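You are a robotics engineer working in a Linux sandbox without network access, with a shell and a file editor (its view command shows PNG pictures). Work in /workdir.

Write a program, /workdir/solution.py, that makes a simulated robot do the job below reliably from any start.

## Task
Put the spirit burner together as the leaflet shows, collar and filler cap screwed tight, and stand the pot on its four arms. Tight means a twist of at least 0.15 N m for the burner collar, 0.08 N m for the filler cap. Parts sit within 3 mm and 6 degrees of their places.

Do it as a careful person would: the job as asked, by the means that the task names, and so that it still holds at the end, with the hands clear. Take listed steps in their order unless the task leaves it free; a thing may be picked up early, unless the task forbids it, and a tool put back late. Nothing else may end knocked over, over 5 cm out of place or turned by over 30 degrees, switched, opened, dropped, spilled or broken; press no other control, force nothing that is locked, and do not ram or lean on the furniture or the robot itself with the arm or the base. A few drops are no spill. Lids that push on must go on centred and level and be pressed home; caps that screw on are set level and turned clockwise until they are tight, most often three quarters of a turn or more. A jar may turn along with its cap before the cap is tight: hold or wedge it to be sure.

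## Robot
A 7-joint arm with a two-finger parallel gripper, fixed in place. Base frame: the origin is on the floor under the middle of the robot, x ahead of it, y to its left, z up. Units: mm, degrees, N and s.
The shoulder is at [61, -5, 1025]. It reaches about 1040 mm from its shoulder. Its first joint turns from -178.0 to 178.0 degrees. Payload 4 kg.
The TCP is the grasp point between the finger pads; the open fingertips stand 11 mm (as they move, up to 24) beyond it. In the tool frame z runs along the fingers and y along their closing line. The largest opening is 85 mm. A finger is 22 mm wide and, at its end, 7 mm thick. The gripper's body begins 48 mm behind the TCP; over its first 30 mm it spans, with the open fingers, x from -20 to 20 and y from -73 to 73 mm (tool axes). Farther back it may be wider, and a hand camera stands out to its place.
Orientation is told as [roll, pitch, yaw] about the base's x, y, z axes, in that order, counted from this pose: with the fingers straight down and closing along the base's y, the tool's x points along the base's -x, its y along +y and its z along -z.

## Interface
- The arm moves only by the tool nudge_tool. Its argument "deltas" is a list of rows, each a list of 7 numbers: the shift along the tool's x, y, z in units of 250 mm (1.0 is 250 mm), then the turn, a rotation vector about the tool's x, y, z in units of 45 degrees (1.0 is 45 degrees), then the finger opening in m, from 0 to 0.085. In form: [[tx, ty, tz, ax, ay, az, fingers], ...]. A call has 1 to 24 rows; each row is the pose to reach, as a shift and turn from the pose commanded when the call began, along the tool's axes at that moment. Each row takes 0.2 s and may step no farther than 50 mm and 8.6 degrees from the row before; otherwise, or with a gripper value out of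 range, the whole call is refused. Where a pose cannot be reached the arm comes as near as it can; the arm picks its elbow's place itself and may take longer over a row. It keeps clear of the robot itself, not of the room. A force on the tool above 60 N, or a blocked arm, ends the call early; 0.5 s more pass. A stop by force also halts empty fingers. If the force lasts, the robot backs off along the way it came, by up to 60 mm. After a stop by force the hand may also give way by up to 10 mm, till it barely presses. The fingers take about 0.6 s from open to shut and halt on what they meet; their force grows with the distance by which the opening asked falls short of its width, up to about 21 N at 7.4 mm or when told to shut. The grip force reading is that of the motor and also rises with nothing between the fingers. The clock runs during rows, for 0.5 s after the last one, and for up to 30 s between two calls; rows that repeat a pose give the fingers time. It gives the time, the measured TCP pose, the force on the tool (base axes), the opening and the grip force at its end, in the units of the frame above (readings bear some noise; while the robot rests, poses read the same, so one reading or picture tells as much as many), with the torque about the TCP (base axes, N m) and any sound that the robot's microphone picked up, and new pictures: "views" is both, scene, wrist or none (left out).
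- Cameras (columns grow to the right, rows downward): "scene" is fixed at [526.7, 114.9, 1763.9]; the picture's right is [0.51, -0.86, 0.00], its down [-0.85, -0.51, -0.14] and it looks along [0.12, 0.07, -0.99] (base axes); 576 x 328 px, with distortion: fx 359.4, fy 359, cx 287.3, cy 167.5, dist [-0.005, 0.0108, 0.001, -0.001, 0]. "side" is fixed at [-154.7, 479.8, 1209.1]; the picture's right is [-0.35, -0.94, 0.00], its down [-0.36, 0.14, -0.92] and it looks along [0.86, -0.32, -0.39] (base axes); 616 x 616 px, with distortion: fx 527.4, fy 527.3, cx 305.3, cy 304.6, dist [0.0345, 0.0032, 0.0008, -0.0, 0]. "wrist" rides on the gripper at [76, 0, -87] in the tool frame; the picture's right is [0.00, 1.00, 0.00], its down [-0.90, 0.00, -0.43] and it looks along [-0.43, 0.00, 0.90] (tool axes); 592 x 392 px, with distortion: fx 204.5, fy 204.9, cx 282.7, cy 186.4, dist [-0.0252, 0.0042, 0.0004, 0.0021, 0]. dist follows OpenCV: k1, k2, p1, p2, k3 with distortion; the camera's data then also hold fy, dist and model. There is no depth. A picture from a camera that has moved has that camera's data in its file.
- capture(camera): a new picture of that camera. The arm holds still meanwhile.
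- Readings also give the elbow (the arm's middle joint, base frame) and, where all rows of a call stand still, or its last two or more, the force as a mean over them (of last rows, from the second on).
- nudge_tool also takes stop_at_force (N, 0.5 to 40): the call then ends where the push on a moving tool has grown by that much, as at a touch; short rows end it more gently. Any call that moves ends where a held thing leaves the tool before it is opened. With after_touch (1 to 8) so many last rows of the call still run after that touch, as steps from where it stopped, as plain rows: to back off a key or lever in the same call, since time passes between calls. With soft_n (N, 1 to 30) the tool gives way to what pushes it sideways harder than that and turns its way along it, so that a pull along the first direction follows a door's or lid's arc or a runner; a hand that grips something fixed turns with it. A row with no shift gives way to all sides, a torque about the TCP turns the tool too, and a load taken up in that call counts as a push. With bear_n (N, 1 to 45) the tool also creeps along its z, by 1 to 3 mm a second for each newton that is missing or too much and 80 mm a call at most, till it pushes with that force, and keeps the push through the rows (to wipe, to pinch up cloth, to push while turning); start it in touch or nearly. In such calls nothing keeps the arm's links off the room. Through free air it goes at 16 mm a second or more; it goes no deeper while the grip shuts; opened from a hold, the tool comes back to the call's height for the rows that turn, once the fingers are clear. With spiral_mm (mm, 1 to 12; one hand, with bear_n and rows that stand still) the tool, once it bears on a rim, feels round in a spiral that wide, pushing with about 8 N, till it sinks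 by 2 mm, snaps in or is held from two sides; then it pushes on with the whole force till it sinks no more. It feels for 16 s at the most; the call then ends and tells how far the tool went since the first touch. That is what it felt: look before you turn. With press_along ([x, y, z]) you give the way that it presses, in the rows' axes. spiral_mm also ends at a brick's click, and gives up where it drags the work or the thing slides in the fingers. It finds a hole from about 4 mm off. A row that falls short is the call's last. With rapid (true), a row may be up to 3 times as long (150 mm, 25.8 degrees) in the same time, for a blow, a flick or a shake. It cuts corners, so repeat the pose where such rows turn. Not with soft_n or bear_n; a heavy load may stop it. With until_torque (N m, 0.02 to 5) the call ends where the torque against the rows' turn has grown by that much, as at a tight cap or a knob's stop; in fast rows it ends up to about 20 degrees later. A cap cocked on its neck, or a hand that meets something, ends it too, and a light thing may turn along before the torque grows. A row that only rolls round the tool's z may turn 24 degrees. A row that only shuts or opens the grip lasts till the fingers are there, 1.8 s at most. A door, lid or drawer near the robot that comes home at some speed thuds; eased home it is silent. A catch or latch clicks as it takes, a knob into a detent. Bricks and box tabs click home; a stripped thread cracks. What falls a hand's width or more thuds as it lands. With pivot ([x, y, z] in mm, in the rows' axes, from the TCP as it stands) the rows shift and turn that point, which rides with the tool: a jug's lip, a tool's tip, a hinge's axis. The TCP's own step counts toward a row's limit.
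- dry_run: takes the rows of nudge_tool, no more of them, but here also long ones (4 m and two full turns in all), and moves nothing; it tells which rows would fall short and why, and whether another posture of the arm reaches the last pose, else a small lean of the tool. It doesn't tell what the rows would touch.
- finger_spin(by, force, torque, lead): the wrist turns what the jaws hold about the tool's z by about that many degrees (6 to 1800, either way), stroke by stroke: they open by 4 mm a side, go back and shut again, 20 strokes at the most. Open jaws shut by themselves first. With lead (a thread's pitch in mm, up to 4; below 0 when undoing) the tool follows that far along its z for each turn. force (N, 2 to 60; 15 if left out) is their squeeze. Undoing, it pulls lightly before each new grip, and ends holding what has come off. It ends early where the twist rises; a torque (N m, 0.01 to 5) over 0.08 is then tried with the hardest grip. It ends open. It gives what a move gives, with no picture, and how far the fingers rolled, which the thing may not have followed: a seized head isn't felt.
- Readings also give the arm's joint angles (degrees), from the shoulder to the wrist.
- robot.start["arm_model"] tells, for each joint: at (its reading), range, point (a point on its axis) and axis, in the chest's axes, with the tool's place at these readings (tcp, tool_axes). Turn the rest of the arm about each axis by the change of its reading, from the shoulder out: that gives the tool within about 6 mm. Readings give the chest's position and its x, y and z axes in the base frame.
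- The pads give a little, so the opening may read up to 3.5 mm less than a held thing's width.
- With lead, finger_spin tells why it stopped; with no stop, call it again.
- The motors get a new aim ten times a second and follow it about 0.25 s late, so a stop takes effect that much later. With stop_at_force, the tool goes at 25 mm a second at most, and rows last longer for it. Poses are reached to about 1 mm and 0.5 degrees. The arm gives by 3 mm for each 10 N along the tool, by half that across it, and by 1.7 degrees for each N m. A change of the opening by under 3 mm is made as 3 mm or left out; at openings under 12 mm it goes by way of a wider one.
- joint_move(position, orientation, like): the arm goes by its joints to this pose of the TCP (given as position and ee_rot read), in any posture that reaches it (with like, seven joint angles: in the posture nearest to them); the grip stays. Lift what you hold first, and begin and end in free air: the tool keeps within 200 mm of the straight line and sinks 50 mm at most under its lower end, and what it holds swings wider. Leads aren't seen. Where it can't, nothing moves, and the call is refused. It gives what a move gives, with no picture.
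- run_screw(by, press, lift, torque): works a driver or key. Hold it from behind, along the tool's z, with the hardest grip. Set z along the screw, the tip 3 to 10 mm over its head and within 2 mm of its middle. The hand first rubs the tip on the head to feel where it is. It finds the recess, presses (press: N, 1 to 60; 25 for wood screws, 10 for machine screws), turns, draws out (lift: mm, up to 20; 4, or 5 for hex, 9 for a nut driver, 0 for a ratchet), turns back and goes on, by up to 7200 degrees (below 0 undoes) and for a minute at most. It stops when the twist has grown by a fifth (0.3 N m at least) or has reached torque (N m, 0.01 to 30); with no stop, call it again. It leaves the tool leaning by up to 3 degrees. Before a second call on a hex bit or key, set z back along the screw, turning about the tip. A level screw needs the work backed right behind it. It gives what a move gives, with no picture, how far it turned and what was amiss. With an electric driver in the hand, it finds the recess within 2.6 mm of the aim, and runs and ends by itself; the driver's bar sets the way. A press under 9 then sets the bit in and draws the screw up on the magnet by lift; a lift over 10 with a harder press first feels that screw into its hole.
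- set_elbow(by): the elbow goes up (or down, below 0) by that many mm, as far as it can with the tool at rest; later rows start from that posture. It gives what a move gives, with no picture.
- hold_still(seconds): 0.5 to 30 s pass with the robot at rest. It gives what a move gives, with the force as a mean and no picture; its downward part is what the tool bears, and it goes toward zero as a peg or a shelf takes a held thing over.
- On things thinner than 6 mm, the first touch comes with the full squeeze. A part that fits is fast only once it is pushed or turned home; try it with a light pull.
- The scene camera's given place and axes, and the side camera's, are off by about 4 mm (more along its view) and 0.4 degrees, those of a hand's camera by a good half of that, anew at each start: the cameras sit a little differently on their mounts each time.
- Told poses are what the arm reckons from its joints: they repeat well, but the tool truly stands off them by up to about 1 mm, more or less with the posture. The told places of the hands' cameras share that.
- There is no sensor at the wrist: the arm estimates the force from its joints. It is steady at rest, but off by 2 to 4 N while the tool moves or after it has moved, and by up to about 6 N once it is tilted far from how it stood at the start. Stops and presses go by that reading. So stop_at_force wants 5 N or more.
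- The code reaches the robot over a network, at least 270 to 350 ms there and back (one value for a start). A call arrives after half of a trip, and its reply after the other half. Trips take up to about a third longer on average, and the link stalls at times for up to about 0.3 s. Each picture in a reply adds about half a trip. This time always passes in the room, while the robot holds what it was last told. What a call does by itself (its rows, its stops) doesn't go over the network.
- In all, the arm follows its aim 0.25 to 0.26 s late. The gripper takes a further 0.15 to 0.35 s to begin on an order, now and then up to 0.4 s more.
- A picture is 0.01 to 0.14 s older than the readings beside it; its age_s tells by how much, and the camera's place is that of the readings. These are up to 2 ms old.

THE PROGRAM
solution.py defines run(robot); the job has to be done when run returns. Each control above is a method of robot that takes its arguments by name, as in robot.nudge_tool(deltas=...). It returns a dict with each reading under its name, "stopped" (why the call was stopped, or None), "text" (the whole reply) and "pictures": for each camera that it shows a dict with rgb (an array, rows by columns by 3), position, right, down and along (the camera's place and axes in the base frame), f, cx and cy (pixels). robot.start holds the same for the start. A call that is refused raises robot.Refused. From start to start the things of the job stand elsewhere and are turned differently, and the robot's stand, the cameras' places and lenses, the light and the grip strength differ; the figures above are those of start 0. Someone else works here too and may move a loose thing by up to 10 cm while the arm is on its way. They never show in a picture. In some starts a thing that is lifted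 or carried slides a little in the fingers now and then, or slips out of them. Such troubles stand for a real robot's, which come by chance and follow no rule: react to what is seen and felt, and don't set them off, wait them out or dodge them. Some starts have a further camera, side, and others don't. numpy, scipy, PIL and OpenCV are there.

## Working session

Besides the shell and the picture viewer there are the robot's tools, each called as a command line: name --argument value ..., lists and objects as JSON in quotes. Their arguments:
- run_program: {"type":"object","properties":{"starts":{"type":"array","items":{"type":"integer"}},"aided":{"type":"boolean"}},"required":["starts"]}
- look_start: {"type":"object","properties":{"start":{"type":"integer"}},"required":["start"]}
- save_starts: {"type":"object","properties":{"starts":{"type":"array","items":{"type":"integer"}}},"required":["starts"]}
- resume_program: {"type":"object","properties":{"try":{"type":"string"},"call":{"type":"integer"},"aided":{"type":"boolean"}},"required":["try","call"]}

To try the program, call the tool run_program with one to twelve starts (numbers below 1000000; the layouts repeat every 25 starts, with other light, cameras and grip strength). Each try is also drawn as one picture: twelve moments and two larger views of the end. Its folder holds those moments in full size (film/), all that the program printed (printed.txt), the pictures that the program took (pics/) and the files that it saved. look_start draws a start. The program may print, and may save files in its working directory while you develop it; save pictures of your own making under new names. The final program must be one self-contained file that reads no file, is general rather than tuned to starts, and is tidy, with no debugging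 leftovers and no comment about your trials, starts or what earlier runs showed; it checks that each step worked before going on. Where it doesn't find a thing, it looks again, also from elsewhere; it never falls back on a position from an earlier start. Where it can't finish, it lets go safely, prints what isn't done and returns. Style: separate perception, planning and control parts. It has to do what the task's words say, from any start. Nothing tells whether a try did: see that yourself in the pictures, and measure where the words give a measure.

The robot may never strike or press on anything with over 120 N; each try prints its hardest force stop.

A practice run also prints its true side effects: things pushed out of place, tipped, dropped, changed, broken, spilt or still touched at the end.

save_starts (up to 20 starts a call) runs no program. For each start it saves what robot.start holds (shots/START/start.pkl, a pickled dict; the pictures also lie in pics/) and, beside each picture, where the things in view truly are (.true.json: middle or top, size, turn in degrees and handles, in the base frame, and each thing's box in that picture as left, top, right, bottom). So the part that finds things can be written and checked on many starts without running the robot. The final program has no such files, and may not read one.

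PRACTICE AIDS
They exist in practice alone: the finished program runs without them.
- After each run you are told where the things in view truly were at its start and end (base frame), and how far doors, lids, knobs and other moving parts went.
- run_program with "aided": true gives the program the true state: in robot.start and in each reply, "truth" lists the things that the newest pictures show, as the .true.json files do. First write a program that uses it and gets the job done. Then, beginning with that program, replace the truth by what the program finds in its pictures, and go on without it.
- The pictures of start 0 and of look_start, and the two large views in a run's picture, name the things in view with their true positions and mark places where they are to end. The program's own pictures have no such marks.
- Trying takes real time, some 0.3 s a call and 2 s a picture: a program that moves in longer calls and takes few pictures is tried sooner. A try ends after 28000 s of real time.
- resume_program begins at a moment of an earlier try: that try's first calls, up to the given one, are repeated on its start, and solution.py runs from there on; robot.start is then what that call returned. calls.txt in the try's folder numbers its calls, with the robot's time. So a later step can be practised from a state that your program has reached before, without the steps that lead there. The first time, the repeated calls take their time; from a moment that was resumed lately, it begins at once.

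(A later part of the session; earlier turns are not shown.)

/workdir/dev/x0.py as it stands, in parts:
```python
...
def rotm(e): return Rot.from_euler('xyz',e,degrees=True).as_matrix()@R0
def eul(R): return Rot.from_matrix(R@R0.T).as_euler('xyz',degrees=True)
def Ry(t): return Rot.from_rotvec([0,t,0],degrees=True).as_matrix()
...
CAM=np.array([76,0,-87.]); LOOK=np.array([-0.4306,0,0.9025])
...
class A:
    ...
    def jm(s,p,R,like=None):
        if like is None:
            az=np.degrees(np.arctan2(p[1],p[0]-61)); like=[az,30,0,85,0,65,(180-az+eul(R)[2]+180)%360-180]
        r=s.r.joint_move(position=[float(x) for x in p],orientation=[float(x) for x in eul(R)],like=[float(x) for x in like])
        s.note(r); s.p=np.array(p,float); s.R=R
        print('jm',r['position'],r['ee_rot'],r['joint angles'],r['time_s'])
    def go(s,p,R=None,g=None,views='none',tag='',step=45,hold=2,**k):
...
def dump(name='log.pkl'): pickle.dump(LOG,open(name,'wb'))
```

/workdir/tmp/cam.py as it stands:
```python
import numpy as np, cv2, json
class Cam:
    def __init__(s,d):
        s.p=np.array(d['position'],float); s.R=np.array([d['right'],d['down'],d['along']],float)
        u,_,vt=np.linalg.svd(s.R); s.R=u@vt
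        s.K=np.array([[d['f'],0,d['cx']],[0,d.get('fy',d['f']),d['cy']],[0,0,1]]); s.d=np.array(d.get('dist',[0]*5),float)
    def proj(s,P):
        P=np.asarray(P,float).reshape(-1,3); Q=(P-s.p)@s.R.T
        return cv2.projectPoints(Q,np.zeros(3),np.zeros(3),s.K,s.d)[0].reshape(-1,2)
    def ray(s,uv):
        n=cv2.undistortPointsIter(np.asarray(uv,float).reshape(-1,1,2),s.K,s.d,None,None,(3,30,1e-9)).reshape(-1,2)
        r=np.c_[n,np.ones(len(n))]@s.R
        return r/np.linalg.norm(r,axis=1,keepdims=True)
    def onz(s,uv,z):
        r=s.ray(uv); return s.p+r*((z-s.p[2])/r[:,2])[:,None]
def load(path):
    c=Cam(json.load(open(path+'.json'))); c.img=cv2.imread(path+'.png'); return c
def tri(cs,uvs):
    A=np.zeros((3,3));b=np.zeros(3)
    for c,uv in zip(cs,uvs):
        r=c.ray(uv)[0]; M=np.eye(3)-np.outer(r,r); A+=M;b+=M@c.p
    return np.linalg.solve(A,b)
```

run_program --starts '[1]' --aided true

```text
start 1: the program ran to its end; ended at 61 s after 25 calls; force stops 0; side effects: none; picture: runs/005_start1/film.png
truly, at the start (base frame, mm): spirit tank middle [494.0, 287.0, 761.0], turned 44.0 degrees; wick tube middle [325.0, 318.0, 767.0], turned -45.0 degrees; fibre seal middle [384.0, 576.0, 734.0], turned -120.0 degrees; flame crown middle [576.0, 408.0, 743.0], turned 118.0 degrees; wind guard middle [417.0, 455.0, 756.0], turned -125.0 degrees; copper snuffer middle [482.0, 496.0, 757.0], turned 115.0 degrees; pot arm middle [523.0, 158.0, 779.0], turned -135.0 degrees; pot arm middle [550.0, 131.0, 779.0], turned -135.0 degrees; pot arm middle [576.0, 104.0, 779.0], turned -135.0 degrees; pot arm middle [603.0, 77.0, 779.0], turned -135.0 degrees; one cup pot middle [675.0, 208.0, 778.0], turned -37.0 degrees; burner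 collar middle [291.0, 392.0, 746.0], turned 29.0 degrees; filler cap middle [356.0, 383.0, 747.0], turned 143.0 degrees; small tea glass middle [180.0, 470.0, 764.0], turned -45.0 degrees; small tea glass middle [120.0, 530.0, 764.0], turned -45.0 degrees; small tea glass middle [244.0, 534.0, 764.0], turned -45.0 degrees
truly, at the end (base frame, mm): spirit tank middle [494.0, 287.0, 761.0], turned 44.0 degrees; wick tube middle [325.0, 318.0, 767.0], turned -45.0 degrees; fibre seal middle [384.0, 576.0, 734.0], turned -120.0 degrees; flame crown middle [576.0, 408.0, 743.0], turned 118.0 degrees; wind guard middle [417.0, 455.0, 756.0], turned -125.0 degrees; copper snuffer middle [482.0, 496.0, 757.0], turned 115.0 degrees; pot arm middle [523.0, 158.0, 779.0], turned -135.0 degrees; pot arm middle [550.0, 131.0, 779.0], turned -135.0 degrees; pot arm middle [576.0, 104.0, 779.0], turned -135.0 degrees; pot arm middle [603.0, 77.0, 779.0], turned -135.0 degrees; one cup pot middle [675.0, 208.0, 778.0], turned -37.0 degrees; burner collar middle [291.0, 392.0, 746.0], turned 29.0 degrees; filler cap middle [356.0, 383.0, 747.0], turned 143.0 degrees; burner leaflet middle [749.0, 503.0, 858.0], turned -36.0 degrees; drying towel middle [891.0, 131.0, 758.0], its own corners [[875.0, 3.0, 744.0], [865.0, 98.0, 731.0], [984.0, 154.0, 754.0], [788.0, 198.0, 773.0]], 22% lying open; linen tray middle [869.0, 80.0, 745.0], turned -45.0 degrees
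3, 0.4, 0.2] [-0.31, 0.05, -0.26] w 85.3 0.0 [12.6, 68.9, -42.3, 97.7, 14.9, -48.4, 33.1] 39.6
go leaf [686.1 493.  900. ] [  -0.   80. -126.] -> [686.6, 492.8, 899.6] [-0.5, 79.9, -126.6] None F [-0.41, -1.1, 0.09] [-0.4, -1.3, -0.2] [-0.38, 0.03, 0.11] w 85.3 0.0 [3.4, 71.6, -45.0, 91.1, 26.8, -38.4, 27.9] 41.6
go leaf [758.9 440.1 900. ] [  -0.   80. -126.] -> [758.9, 439.8, 899.9] [-0.3, 80.0, -126.5] None F [-0.17, -0.83, 0.63] [-0.9, -1.4, 1.0] [-0.46, 0.09, 0.15] w 85.3 0.1 [-4.9, 76.6, -51.0, 80.8, 44.0, -26.2, 18.7] 43.4
go leaf [827.7 390.2 900. ] [  -0.   80. -126.] -> [828.4, 389.8, 900.0] [-0.2, 80.0, -126.4] None F [-0.09, -0.16, 0.75] [-0.2, -1.0, -0.2] [-0.26, 0.02, 0.03] w 85.3 0.0 [-13.4, 93.5, -80.0, 67.2, 67.4, -0.6, 21.9] 45.5
go leaf [804.  357.5 830. ] [   0.   70. -126.] -> [804.0, 357.3, 829.9] [0.3, 70.2, -125.9] None F [0.08, -0.14, 0.42] [0.6, -0.1, 1.3] [-0.43, 0.17, -0.1] w 85.3 0.1 [-15.1, 87.7, -65.8, 72.2, 61.3, -2.4, 18.4] 47.3
go leaf [698.8 433.9 830. ] [   0.   70. -126.] -> [699.1, 433.2, 829.4] [0.3, 70.1, -125.9] None F [-0.78, -0.61, 0.97] [-1.1, -1.0, 1.3] [-0.32, 0.11, -0.01] w 85.3 0.0 [-0.3, 71.7, -40.2, 91.1, 31.2, -30.5, 23.2] 49.5
go leaf [593.6 510.3 830. ] [   0.   70. -126.] -> [593.9, 510.3, 830.0] [0.3, 70.1, -125.9] None F [-0.2, 0.05, 0.62] [0.4, 0.3, 0.4] [-0.31, 0.06, 0.1] w 85.3 0.1 [14.7, 67.4, -34.8, 102.4, 11.8, -46.3, 30.3] 51.5
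go leaf [575.  484.6 775. ] [   0.   50. -126.] -> [575.3, 484.8, 775.3] [-0.1, 49.9, -126.1] None F [0.47, 0.26, -0.43] [-0.3, 0.4, -0.7] [-0.03, -0.16, -0.22] w 85.3 0.2 [21.1, 60.0, -26.4, 99.3, -2.7, -22.9, 31.6] 53.5
go leaf [643.7 434.7 775. ] [   0.   50. -126.] -> [644.1, 434.4, 775.1] [-0.1, 50.0, -126.1] None F [0.65, 0.59, 1.02] [0.3, 0.4, 2.3] [-0.43, 0.03, 0.0] w 85.3 0.0 [10.0, 63.2, -31.2, 92.8, 6.8, -14.5, 32.3] 55.4
go leaf [716.5 381.8 775. ] [   0.   50. -126.] -> [716.3, 381.3, 774.6] [-0.1, 49.9, -126.1] None F [0.2, 0.57, 0.24] [-0.3, 0.9, 0.2] [-0.21, -0.12, -0.03] w 85.3 0.1 [-0.3, 68.6, -38.4, 82.5, 15.0, -3.0, 35.0] 57.2
go leaf [785.3 331.8 775. ] [   0.   50. -126.] -> [785.4, 331.7, 774.5] [-0.1, 50.0, -126.1] None F [0.19, -0.79, 0.11] [-0.5, -0.6, 0.3] [-0.2, -0.1, 0.04] w 85.3 0.0 [-7.0, 75.4, -46.6, 69.0, 19.9, 10.3, 40.7] 59.0
go  [767.7 307.5 875. ] [   0.   50. -126.] -> [767.4, 307.8, 875.4] [0.0, 50.0, -126.1] None F [0.33, -0.51, 0.45] [0.8, -1.0, 0.2] [-0.07, -0.1, 0.02] w 85.3 0.1 [-11.2, 63.9, -48.6, 75.1, 17.4, 15.4, 37.7] 61.1
```

```bash
cd /workdir; ls runs/005_start1 runs/005_start1/pics | head -12; head -12 runs/005_start1/printed.txt | cut -c1-330; cat > tmp/mont.py <<'E'
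import cv2,sys,glob,numpy as np
def mont(ims,cols,scale=1,out='/workdir/tmp/a.png',labels=None):
    ims=[cv2.resize(i,None,fx=scale,fy=scale,interpolation=cv2.INTER_CUBIC if scale>=1 else cv2.INTER_AREA) for i in ims]
    h=max(i.shape[0] for i in ims); w=max(i.shape[1] for i in ims)
    rows=(len(ims)+cols-1)//cols
    o=np.zeros((rows*h,cols*w,3),np.uint8)
    for k,i in enumerate(ims):
        y,x=k//cols*h,k%cols*w
        o[y:y+i.shape[0],x:x+i.shape[1]]=i
        if labels: cv2.putText(o,str(labels[k]),(x+3,y+14),0,0.45,(0,255,255),1)
    cv2.imwrite(out,o)
def gam(i,g=0.7): return (255*(i/255.)**g).astype(np.uint8)
E
python3 -c "
import sys; sys.path.insert(0,'tmp')
from mont import *
fs=sorted(glob.glob('runs/005_start1/pics/*wrist.png')); print(len(fs))
mont([gam(cv2.imread(f)[10:260,130:440]) for f in fs[9:]],4,1.6)
mont([gam(cv2.imread(f)[20:330,120:450]) for f in fs[2:8]],3,2,'tmp/b.png')
"
```

```text
runs/005_start1:
calls.txt
film
film.png
log.pkl
pics
printed.txt
solution.py

runs/005_start1/pics:
000_scene.json
000_scene.png
[{'name': 'spirit tank', 'centre': [494.0, 287.0, 761.0], 'size': [164.0, 164.0, 48.0], 'yaw': 44.0, 'tilt': 0, 'foot_top_z': [737.0, 785.0]}, {'name': 'wick tube', 'centre': [325.0, 318.0, 767.0], 'size': [12.0, 12.0, 50.0], 'yaw': -45.0, 'tilt': 0, 'foot_top_z': [742.0, 792.0]}, {'name': 'fibre seal', 'centre': [384.0, 576.0, 
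jm [487.0, 289.1, 1049.5] [-0.1, 0.0, -135.1] [34.0, 28.9, 0.1, 67.4, -0.1, 83.7, 11.1] 5.4
go  [ 487.  289. 1050.] [   0.    0. -135.] -> [486.8, 289.2, 1049.8] [-0.1, 0.1, -135.0] None F [0.8, 0.42, 0.45] [0.8, 0.4, 0.5] [-0.16, 0.2, -0.08] w 85.3 0.1 [34.0, 28.8, 0.1, 67.5, -0.1, 83.7, 11.1] 6.8
go tanktop [472.  265.  798.8] [   0.    25.5 -135. ] -> [471.5, 264.6, 798.5] [0.2, 25.3, -134.9] None F [1.2, -0.12, -0.1] [1.2, -0.4, 0.8] [-0.01, 0.02, 0.03] w 85.3 0.1 [18.9, 36.1, -12.7, 122.3, -6.5, -2.1, 24.0] 9.8
go tanktop [516.  265.  798.8] [ -0.   25.5 -45. ] -> [515.9, 265.1, 799.0] [0.1, 25.4, -45.0] None F [0.53, 1.02, -0.04] [0.2, 1.2, -0.1] [-0.35, -0.03, 0.11] w 85.3 0.1 [-7.6, 65.3, -53.8, 76.1, 25.8, 64.7, 95.0] 13.7
go tank [486.4 294.6 846.2] [  0.  -14.5 -45. ] -> [486.3, 294.2, 846.0] [0.1, -14.4, -45.2] None F [0.06, -0.45, 0.33] [0.0, -0.7, -0.1] [-0.01, -0.07, -0.02] w 85.3 0.1 [22.6, 45.2, -34.8, 89.4, 44.9, 61.2, 59.7] 16.1
go tank [494.  297.7 846.2] [  0.  -14.5 -90. ] -> [493.3, 297.5, 846.6] [0.0, -14.4, -90.0] None F [0.04, 0.8, 0.97] [-0.2, 0.8, 0.8] [-0.05, -0.11, 0.01] w 85.3 0.0 [27.5, 49.8, -25.9, 74.6, 30.7, 72.8, 30.4] 18.8
go tank [501.6 294.6 846.2] [   0.   -14.5 -135. ] -> [501.6, 294.4, 846.3] [-0.1, -14.6, -134.9] None F [1.11, -1.1, 0.44] [1.2, -1.6, 0.4] [0.16, 0.18, -0.01] w 85.3 0.1 [26.6, 52.7, -18.2, 65.5, 16.0, 78.7, 0.1] 21.4
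go tank [504.7 287.  846.2] [   0.   -14.5 -180. ] -> [505.2, 286.8, 846.4] [-0.1, -14.6, -179.9] None F [0.18, 0.6, -0.91] [0.3, 0.7, -1.0] [-0.17, 0.18, -0.04] w 85.3 0.0 [23.1, 50.4, -11.3, 68.8, 1.2, 73.9, -31.7] 24.0
go tank [501.6 279.4 846.2] [  0.  -14.5 135. ] -> [501.3, 279.1, 846.4] [-0.1, -14.6, 135.1] None F [0.03, 0.3, -0.24] [0.1, 0.6, -0.6] [-0.16, 0.08, -0.04] w 85.3 0.0 [21.3, 43.7, -5.0, 82.3, -11.9, 59.7, -63.4] 26.7
go  [487. 289. 950.] [  0.   0. 135.] -> [487.1, 289.3, 950.5] [0.1, 0.0, 135.0] None F [0.7, -0.5, -0.08] [1.6, -1.3, -0.9] [0.16, 0.12, -0.1] w 85.3 0.0 [35.1, 32.4, 1.9, 80.0, -1.1, 67.7, -78.1] 28.7
go  [487. 289. 950.] [   0.    0. -135.] -> [487.4, 288.8, 949.7] [0.2, -0.1, -135.3] None F [-0.67, 0.44, 0.92] [-0.8, 0.7, 0.9] [-0.18, -0.21, -0.12] w 85.3 0.1 [22.6, 34.1, -19.4, 79.6, 11.8, 68.3, 1.4] 32.4
20
```

View /workdir/tmp/a.png

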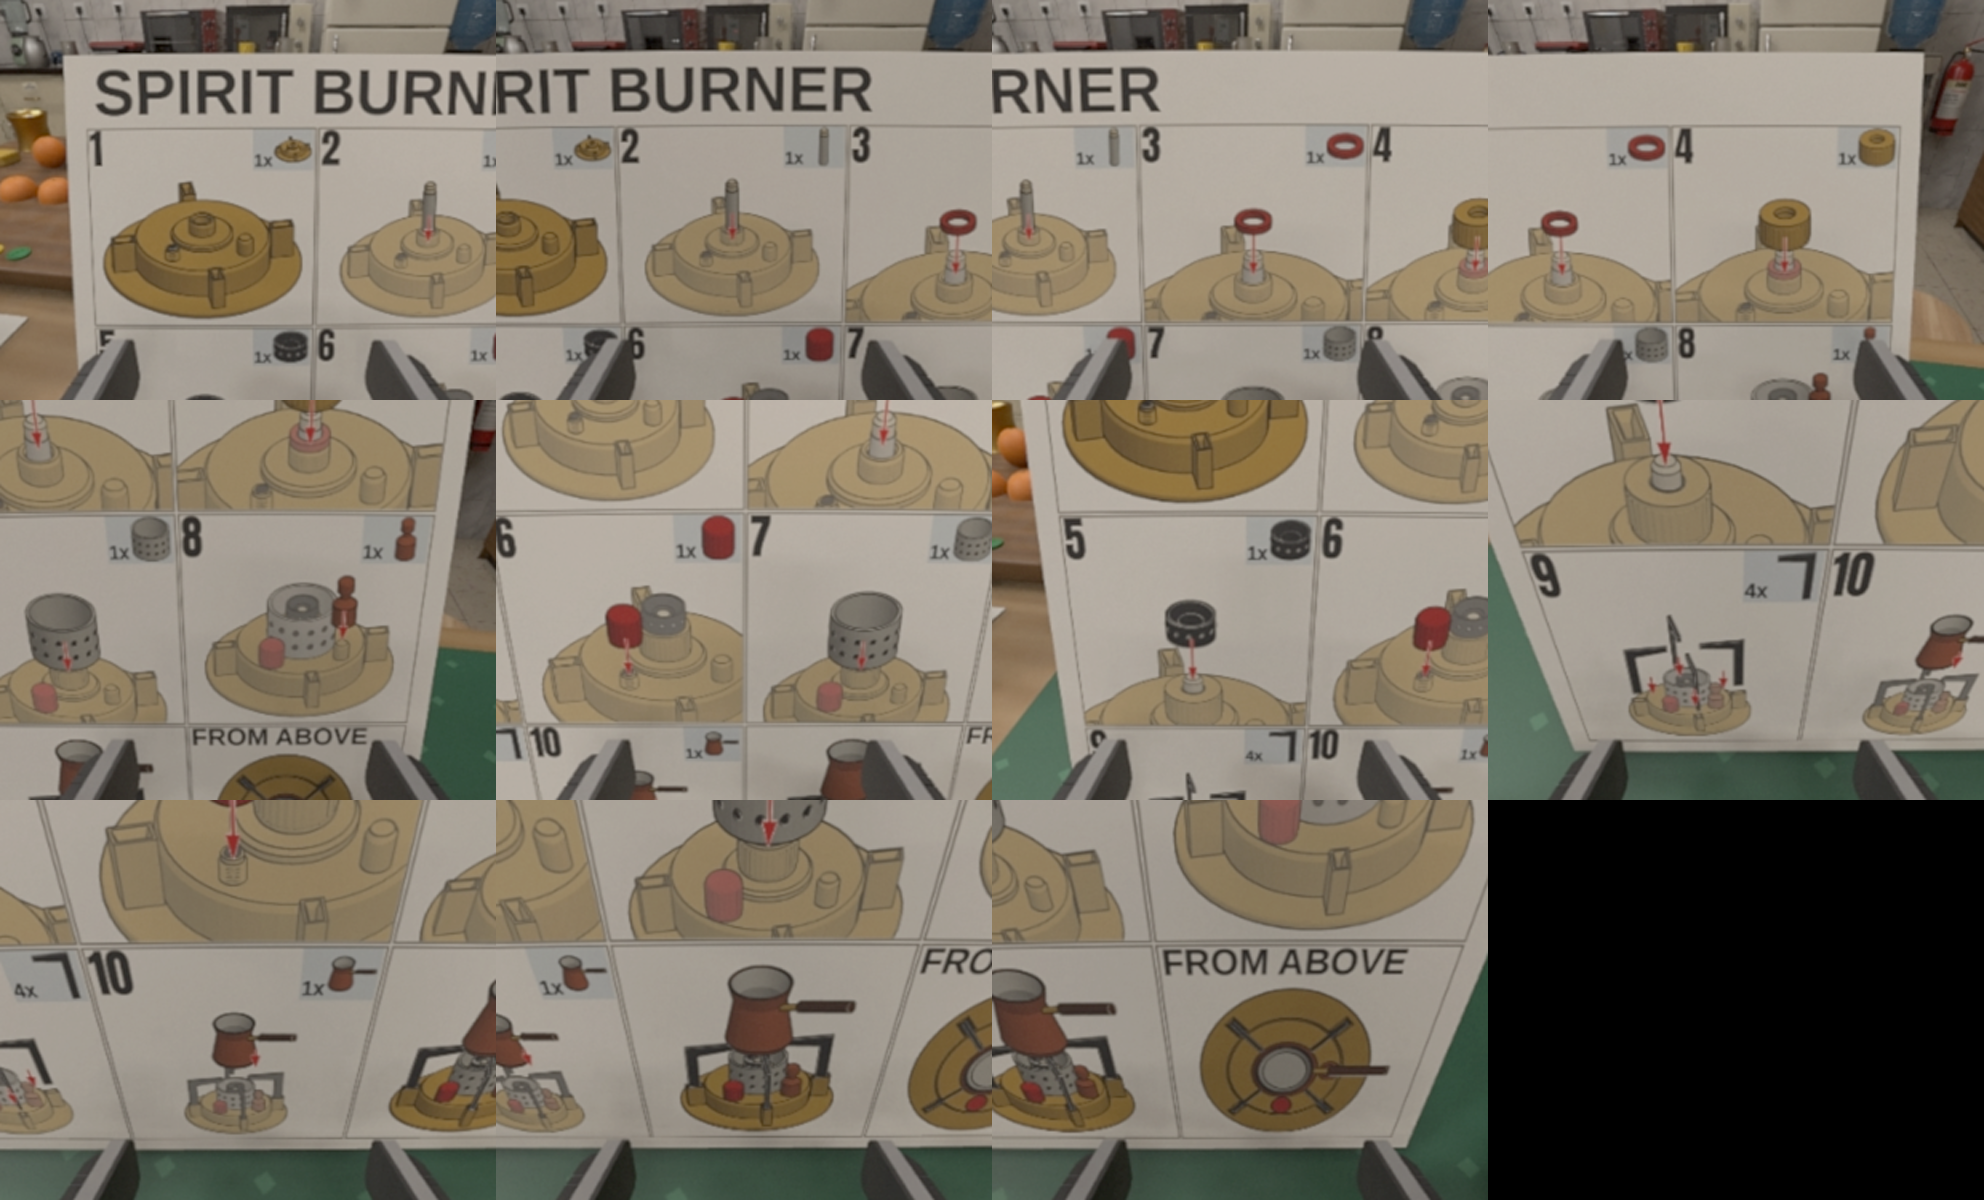

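View /workdir/tmp/b.png

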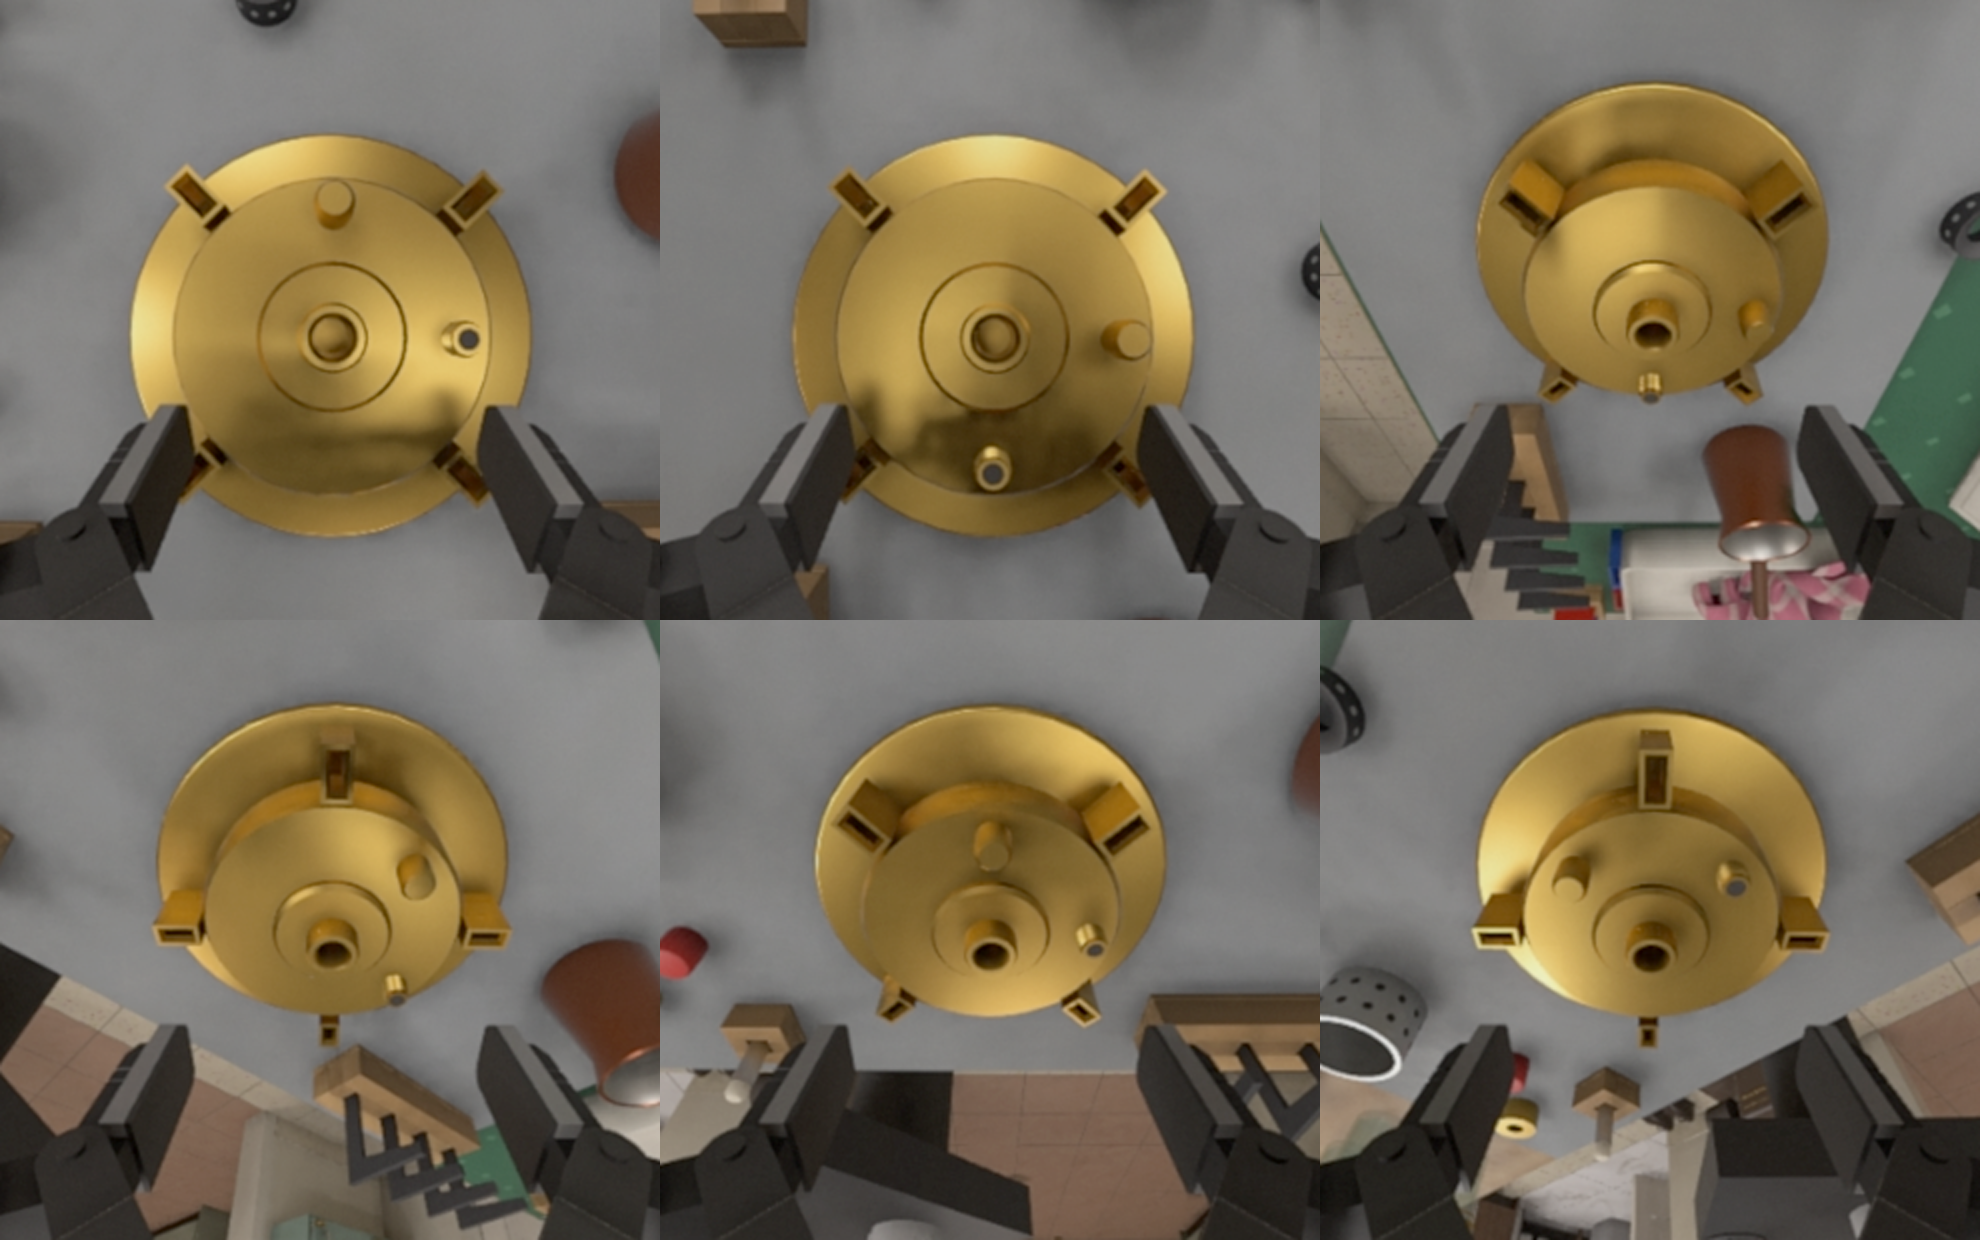

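```bash
cd /workdir; python3 - <<'E'
s=open('dev/x0.py').read()
s=s.replace("LOG=[]\n","LOG=[]\n_f=open('log.txt','a')\ndef print(*a): _f.write(' '.join(str(x) for x in a)+'\\n'); _f.flush()\n")
open('dev/x0.py','w').write(s)
E
cat > dev/e2.py <<'E'
def run(robot):
    a=A(robot)
    W=np.array(a.truth['wick tube']['centre']); c=np.array([W[0]+162,W[1]-29,0])
    a.jm(c+Z*1050,rotm([0,0,-135]))
    a.go(a.p,views='wrist',tag='over')
    for yaw,du in ((-135,-180),(-45,-100),(-135,0),(-225,100),(-135,180)):
        a.go(c+U*du+Z*950,rotm([0,0,yaw]),views='wrist',tag='over')
    print(a.truth)
    def safe(R):
        a.go(np.r_[a.p[:2],900])
        a.go(a.p,rotm([0,0,-135]))
    for name in ['wick tube','fibre seal','flame crown','copper snuffer','burner collar','filler cap','wind guard','one cup pot','arm rack']:
        if name not in a.truth: continue
        t=a.truth[name]; T=np.array(t['centre'])
        big=name in('one cup pot','arm rack')
        if name=='arm rack': T=T+Z*30
        if name=='one cup pot': T=T-35*np.array([np.cos(np.radians(t['yaw'])),np.sin(np.radians(t['yaw'])),0])
        for yaw,pitch in ((-135,5),(-45,45),(-225,45),(-135,45)):
            R=rotm([0,0,yaw])@Ry(-(pitch-25.5)); d=R@LOOK
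            for dist in range(90,260,5):
                p=T-d*dist-R@CAM
                if p[2]>(845 if big else 815): break
            a.go(np.r_[a.p[:2],880]); a.go(np.r_[p[:2],880],R) if abs(((eul(a.R)[2]-yaw)+180)%360-180)<170 else (a.go(a.p,rotm([0,0,-135])),a.go(np.r_[p[:2],880],R))
            a.go(p,R,views='wrist',tag=name)
    a.go(np.r_[a.p[:2],950])
    dump()
E
cat dev/x0.py dev/e2.py > solution.py
```

```text
(no output)
```

run_program --starts '[0]' --aided true

```text
start 0: the program ran to its end; ended at 292 s after 125 calls; force stops 0; side effects: none; picture: runs/006_start0/film.png
truly, at the start (base frame, mm): spirit tank middle [682.0, 272.0, 761.0], turned -45.0 degrees; wick tube middle [502.0, 283.0, 767.0], turned -45.0 degrees; fibre seal middle [490.0, 457.0, 739.0], turned 91.0 degrees; flame crown middle [564.0, 221.0, 743.0], turned 96.0 degrees; wind guard middle [586.0, 486.0, 756.0], turned -68.0 degrees; copper snuffer middle [539.0, 259.0, 757.0], turned -140.0 degrees; pot arm middle [699.0, 122.0, 779.0], turned -135.0 degrees; pot arm middle [726.0, 96.0, 779.0], turned -135.0 degrees; pot arm middle [753.0, 69.0, 779.0], turned -135.0 degrees; pot arm middle [780.0, 42.0, 779.0], turned -135.0 degrees; one cup pot middle [852.0, 173.0, 778.0], turned -37.0 degrees; burner collar middle [557.0, 392.0, 746.0], turned 12.0 degrees; filler cap middle [686.0, 436.0, 747.0], turned 123.0 degrees; arm rack middle [725.0, 67.0, 749.0], turned -45.0 degrees
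truly, at the end (base frame, mm): spirit tank middle [682.0, 272.0, 761.0], turned -45.0 degrees; wick tube middle [502.0, 283.0, 767.0], turned -45.0 degrees; fibre seal middle [490.0, 457.0, 739.0], turned 91.0 degrees; flame crown middle [564.0, 221.0, 743.0], turned 96.0 degrees; wind guard middle [586.0, 486.0, 756.0], turned -68.0 degrees; copper snuffer middle [539.0, 259.0, 757.0], turned -140.0 degrees; pot arm middle [699.0, 122.0, 779.0], turned -135.0 degrees; pot arm middle [726.0, 96.0, 779.0], turned -135.0 degrees; pot arm middle [753.0, 69.0, 779.0], turned -135.0 degrees; pot arm middle [780.0, 42.0, 779.0], turned -135.0 degrees; one cup pot middle [852.0, 173.0, 778.0], turned -37.0 degrees; burner collar middle [557.0, 392.0, 746.0], turned 12.0 degrees; filler cap middle [686.0, 436.0, 747.0], turned 123.0 degrees; wick block middle [502.0, 283.0, 747.0], turned -45.0 degrees; grey work board middle [665.0, 255.0, 731.0], turned -45.0 degrees; carrier stem middle [491.0, 562.0, 820.0], turned -45.0 degrees
```

```bash
cd /workdir; cat > tmp/lg.py <<'E'
import pickle,sys,numpy as np,cv2
sys.path.insert(0,'/workdir/tmp')
from cam import *
from mont import *
def logs(run):
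    out=[]
    for tag,r in pickle.load(open(f'/workdir/runs/{run}/log.pkl','rb')):
        if 'wrist' in r['pictures']:
            d=r['pictures']['wrist']; c=Cam(d); c.img=np.ascontiguousarray(d['rgb'][...,::-1]); c.tag=tag; c.r=r; out.append(c)
    return out
def crop(c,P,half_mm,size=240,g=0.7):
    uv=c.proj(P)[0]; dist=(np.array(P)-c.p)@c.R[2]; h=half_mm/dist*c.K[0,0]; k=size/2/h
    M=np.array([[k,0,size/2-k*uv[0]],[0,k,size/2-k*uv[1]]])
    return gam(cv2.warpAffine(c.img,M,(size,size),flags=cv2.INTER_CUBIC),g),M
E
python3 -c "
import sys; sys.path.insert(0,'tmp')
from lg import *
L=logs('006_start0'); T={t['name']:t for c in L for t in c.r['truth']}
ims=[]
for c in L:
    if c.tag in T:
        t=T[c.tag]; h={'one cup pot':85,'arm rack':90,'wind guard':45,'wick tube':40}.get(c.tag,26)
        P=np.array(t['centre'])+[0,0,20*(c.tag=='arm rack')]
        ims.append(crop(c,P,h)[0])
mont(ims,8)
mont([gam(c.img) for c in L if c.tag=='over'],3,1,'tmp/b.png')
"
```

```text
(no output)
```

View /workdir/tmp/a.png

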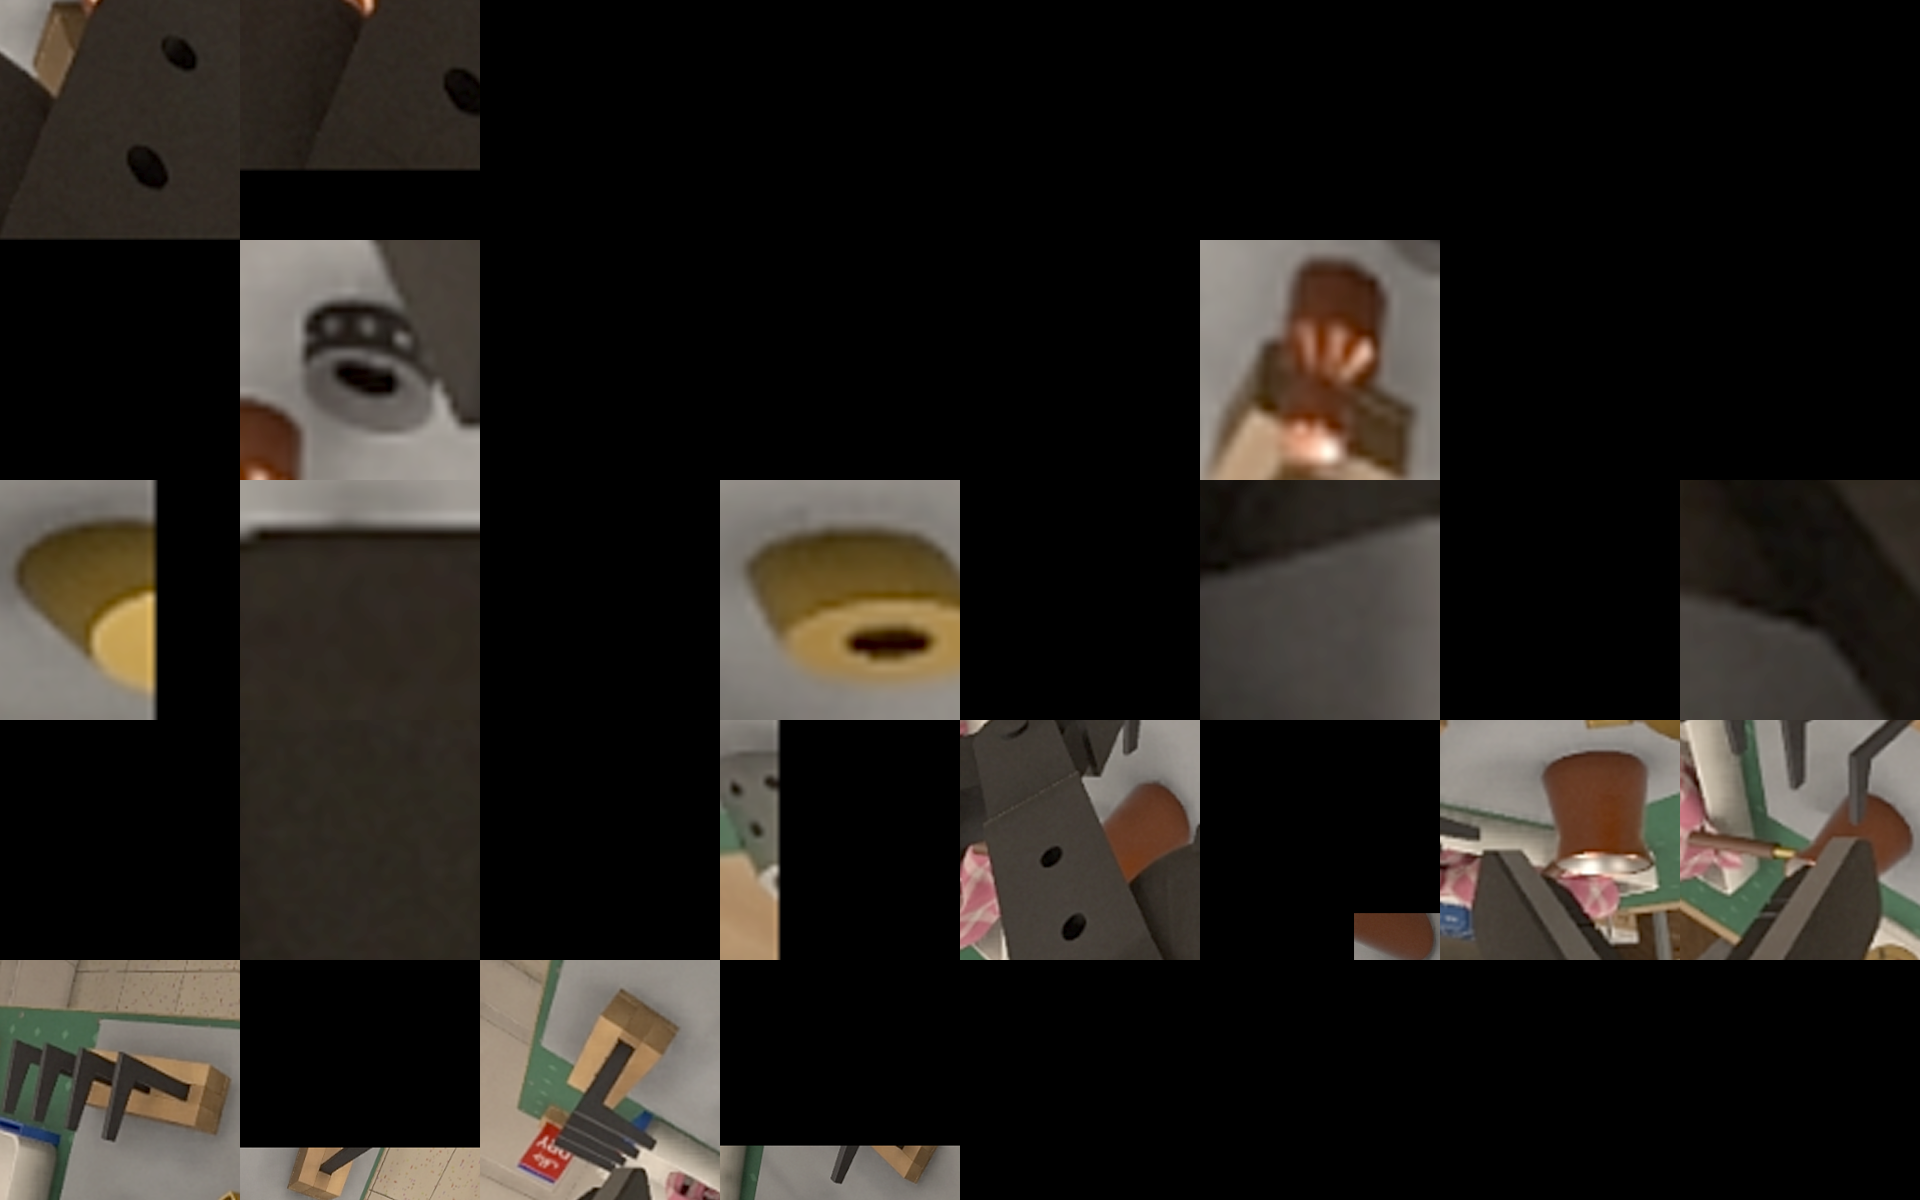

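View /workdir/tmp/b.png

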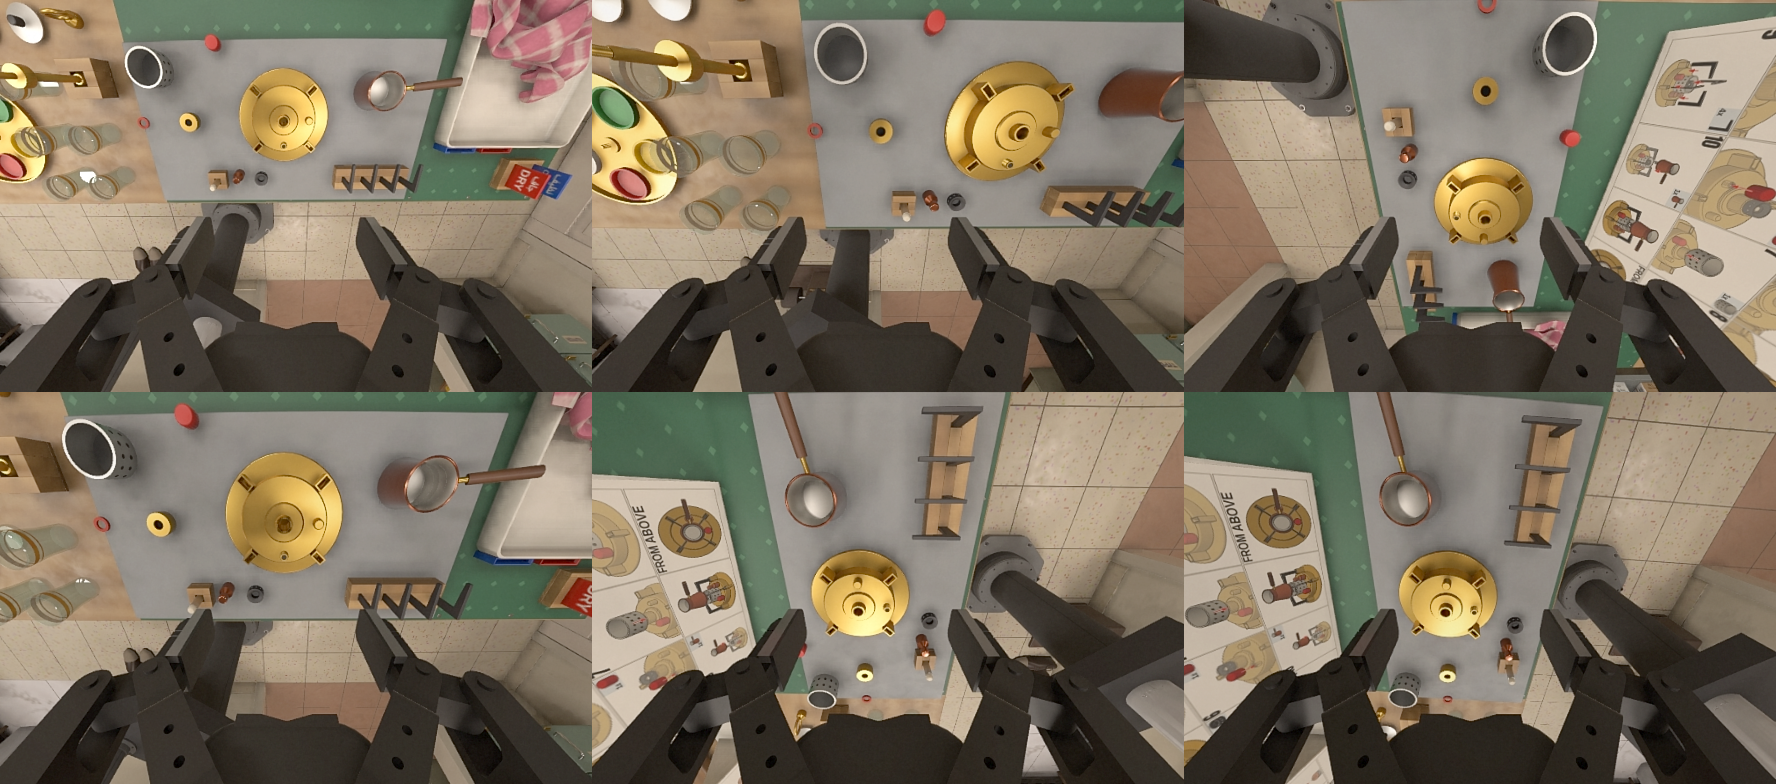

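```bash
cd /workdir; head -16 runs/006_start0/log.txt | cut -c1-290 | grep -v "^{"; python3 -c "
import sys; sys.path.insert(0,'tmp')
from lg import *
L=logs('006_start0')
print(L[5].r['text'][:1500]); print({k:v for k,v in L[5].r.items() if k not in('text','pictures','truth')})
"
```

```text
jm [663.4, 253.5, 1050.1] [0.1, 0.1, -135.3] [22.0, 61.5, -20.2, 4.4, 19.5, 114.3, 21.1] 9.3
go over [ 664.  254. 1050.] [   0.    0. -135.] -> [663.3, 253.8, 1049.9] [0.1, 0.1, -135.3] None F [0.07, -1.49, -0.29] [0.1, -1.5, -0.3] [0.05, -0.01, 0.08] w 85.2 0.0 [22.0, 61.4, -20.2, 4.6, 19.5, 114.1, 21.0] 10.7
go over [536.7 381.3 950. ] [   0.    0. -135.] -> [536.0, 381.1, 949.8] [0.1, 0.1, -135.0] None F [-0.56, 0.91, -0.75] [-0.2, 0.7, -0.7] [-0.2, 0.0, -0.11] w 85.2 0.0 [28.5, 48.0, -25.0, 54.7, 18.7, 80.6, -3.9] 13.6
go over [593.3 324.7 950. ] [  0.   0. -45.] -> [592.8, 324.5, 949.6] [0.2, 0.2, -44.9] None F [-1.55, -0.08, 0.82] [-1.6, 0.1, 0.9] [-0.26, -0.18, -0.04] w 85.2 0.0 [16.2, 53.8, -43.1, 49.8, 33.4, 85.9, 87.5] 17.4
go over [664. 254. 950.] [   0.    0. -135.] -> [663.7, 253.9, 949.5] [0.0, -0.1, -135.1] None F [-1.45, 0.87, 0.45] [-1.6, 1.0, 0.2] [-0.52, -0.12, -0.22] w 85.2 0.0 [15.9, 56.1, -24.4, 37.4, 20.1, 89.2, 14.4] 21.1
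go over [734.7 183.3 950. ] [  0.   0. 135.] -> [733.6, 182.9, 949.5] [-0.3, 0.0, 135.0] None F [-1.4, 0.94, 0.31] [-1.3, 0.8, 0.1] [-0.45, -0.33, -0.16] w 85.2 0.1 [14.8, 70.4, -10.8, 2.9, 10.4, 106.5, -60.4] 25.0
go over [791.3 126.7 950. ] [   0.    0. -135.] -> [735.4, 180.0, 949.0] [-0.4, 0.1, 138.8] None F None [-0.8, 0.6, 1.2] [-0.28, -0.03, -0.08] w 85.2 0.1 [14.6, 70.9, -10.8, 1.8, 10.5, 106.9, -56.2] 26.4
go  [791.3 126.7 880. ] [   0.    0. -135.] -> [734.9, 180.7, 879.2] [-0.4, 0.0, 138.7] None F [-1.15, -0.05, -0.61] [-1.1, 0.4, 0.2] [-0.21, -0.13, -0.05] w 85.2 0.0 [12.7, 66.0, -10.7, 26.1, 9.6, 88.0, -58.6] 28.4
go  [483.1 264.1 880. ] [   0.    20.5 -135. ] -> [752.3, 229.0, 879.4] [-0.7, 3.5, 138.6] None F None [-0.5, -0.5, 0.2] [-0.11, -0.16, -0.07] w 85.2 0.1 [19.3, 76.4, -6.5, 2.1, 9.2, 99.2, -60.4] 30.7
go wick tube [483.1 264.1 818.3] [   0.    20.5 -135. ] -> [738.9, 241.0, 819.9] [-0.6, 3.5, 138.6] None F [-0.68, -0.54, -0.52] [-1.0, -0.3, 0.0] [-0.24, -0.2, 0.01] w 85.2 0.1 [19.5, 70.6, -5.8, 26.3, 8.4, 81.2, -63.9] 32.5
go  [483.1 264.1 880. ] [   0.    20.5 -135. ] -> [752.7, 229.0, 878.8] [-0.7, 3.6, 138.6] None F [-1.27, -0.24, 0.28] [-1.4, -0.1, 0.0] [-0.29, -0.39, -0.09] w 85.2 0.0 [19.3, 76.0, -5.2, 3.0, 7.9, 98.7, -60.4] 34.5
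go  [498.2 286.8 880. ] [  0.  -19.5 -45. ] -> [751.9, 228.2, 878.9] [-0.9, 2.7, 142.2] None F None [0.2, -0.5, 0.9] [-0.14, -0.15, -0.09] w 85.2 0.0 [18.8, 75.6, -5.2, 3.8, 6.9, 98.3, -56.6] 35.8
go wick tube [498.2 286.8 816.4] [  0.  -19.5 -45. ] -> [769.4, 214.1, 819.4] [-1.0, 2.9, 142.2] None F [-0.31, -1.29, 0.74] [-0.2, -1.3, 0.9] [-0.11, -0.05, -0.12] w 85.2 0.1 [17.4, 81.0, -4.1, 2.2, 5.9, 94.3, -55.2] 38.1
go  [498.2 286.8 880. ] [  0.  -19.5 -45. ] -> [751.2, 228.7, 879.3] [-0.9, 2.7, 142.2] None F [-0.74, -0.35, 0.59] [-0.5, -0.3, 0.5] [-0.14, -0.16, -0.12] w 85.2 0.1 [18.8, 74.7, -4.2, 6.0, 5.9, 97.1, -56.7] 40.0
go  [498.2 286.8 880. ] [   0.    0. -135.] -> [751.6, 228.9, 878.8] [-21.9, -0.6, 52.3] None F [0.15, -0.55, 0.01] [0.1, -0.5, -0.2] [-0.25, -0.09, 0.06] w 85.2 0.2 [32.8, 59.8, 20.0, 44.6, 1.8, 66.0, -152.6] 43.7
time_s: 25.0
position: [733.6, 182.9, 949.5]
ee_rot: [-0.3, 0.0, 135.0]
ft_force: [-1.3, 0.8, 0.1]
mean force: [-1.4, 0.94, 0.31]
moment: [-0.45, -0.33, -0.16]
gripper_width: 85.2
grip_force: 0.1
joint angles: [14.8, 70.4, -10.8, 2.9, 10.4, 106.5, -60.4]
elbow: [444.1, 96.0, 1166.9]
joints allow a turn about the tool's z of: [110.0, -230.0]
chest position: [-0.1, -0.2, 1024.8]
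chest axes: [[1.0, 0.0, 0.0], [0.0, 1.0, 0.0], [0.0, 0.0, 1.0]]
{'stopped': None, 'time_s': 25.0, 'position': [733.6, 182.9, 949.5], 'ee_rot': [-0.3, 0.0, 135.0], 'ft_force': [-1.3, 0.8, 0.1], 'mean force': [-1.4, 0.94, 0.31], 'moment': [-0.45, -0.33, -0.16], 'gripper_width': 85.2, 'grip_force': 0.1, 'joint angles': [14.8, 70.4, -10.8, 2.9, 10.4, 106.5, -60.4], 'elbow': [444.1, 96.0, 1166.9], "joints allow a turn about the tool's z of": [110.0, -230.0], 'chest position': [-0.1, -0.2, 1024.8], 'chest axes': [[1.0, 0.0, 0.0], [0.0, 1.0, 0.0], [0.0, 0.0, 1.0]]}
```

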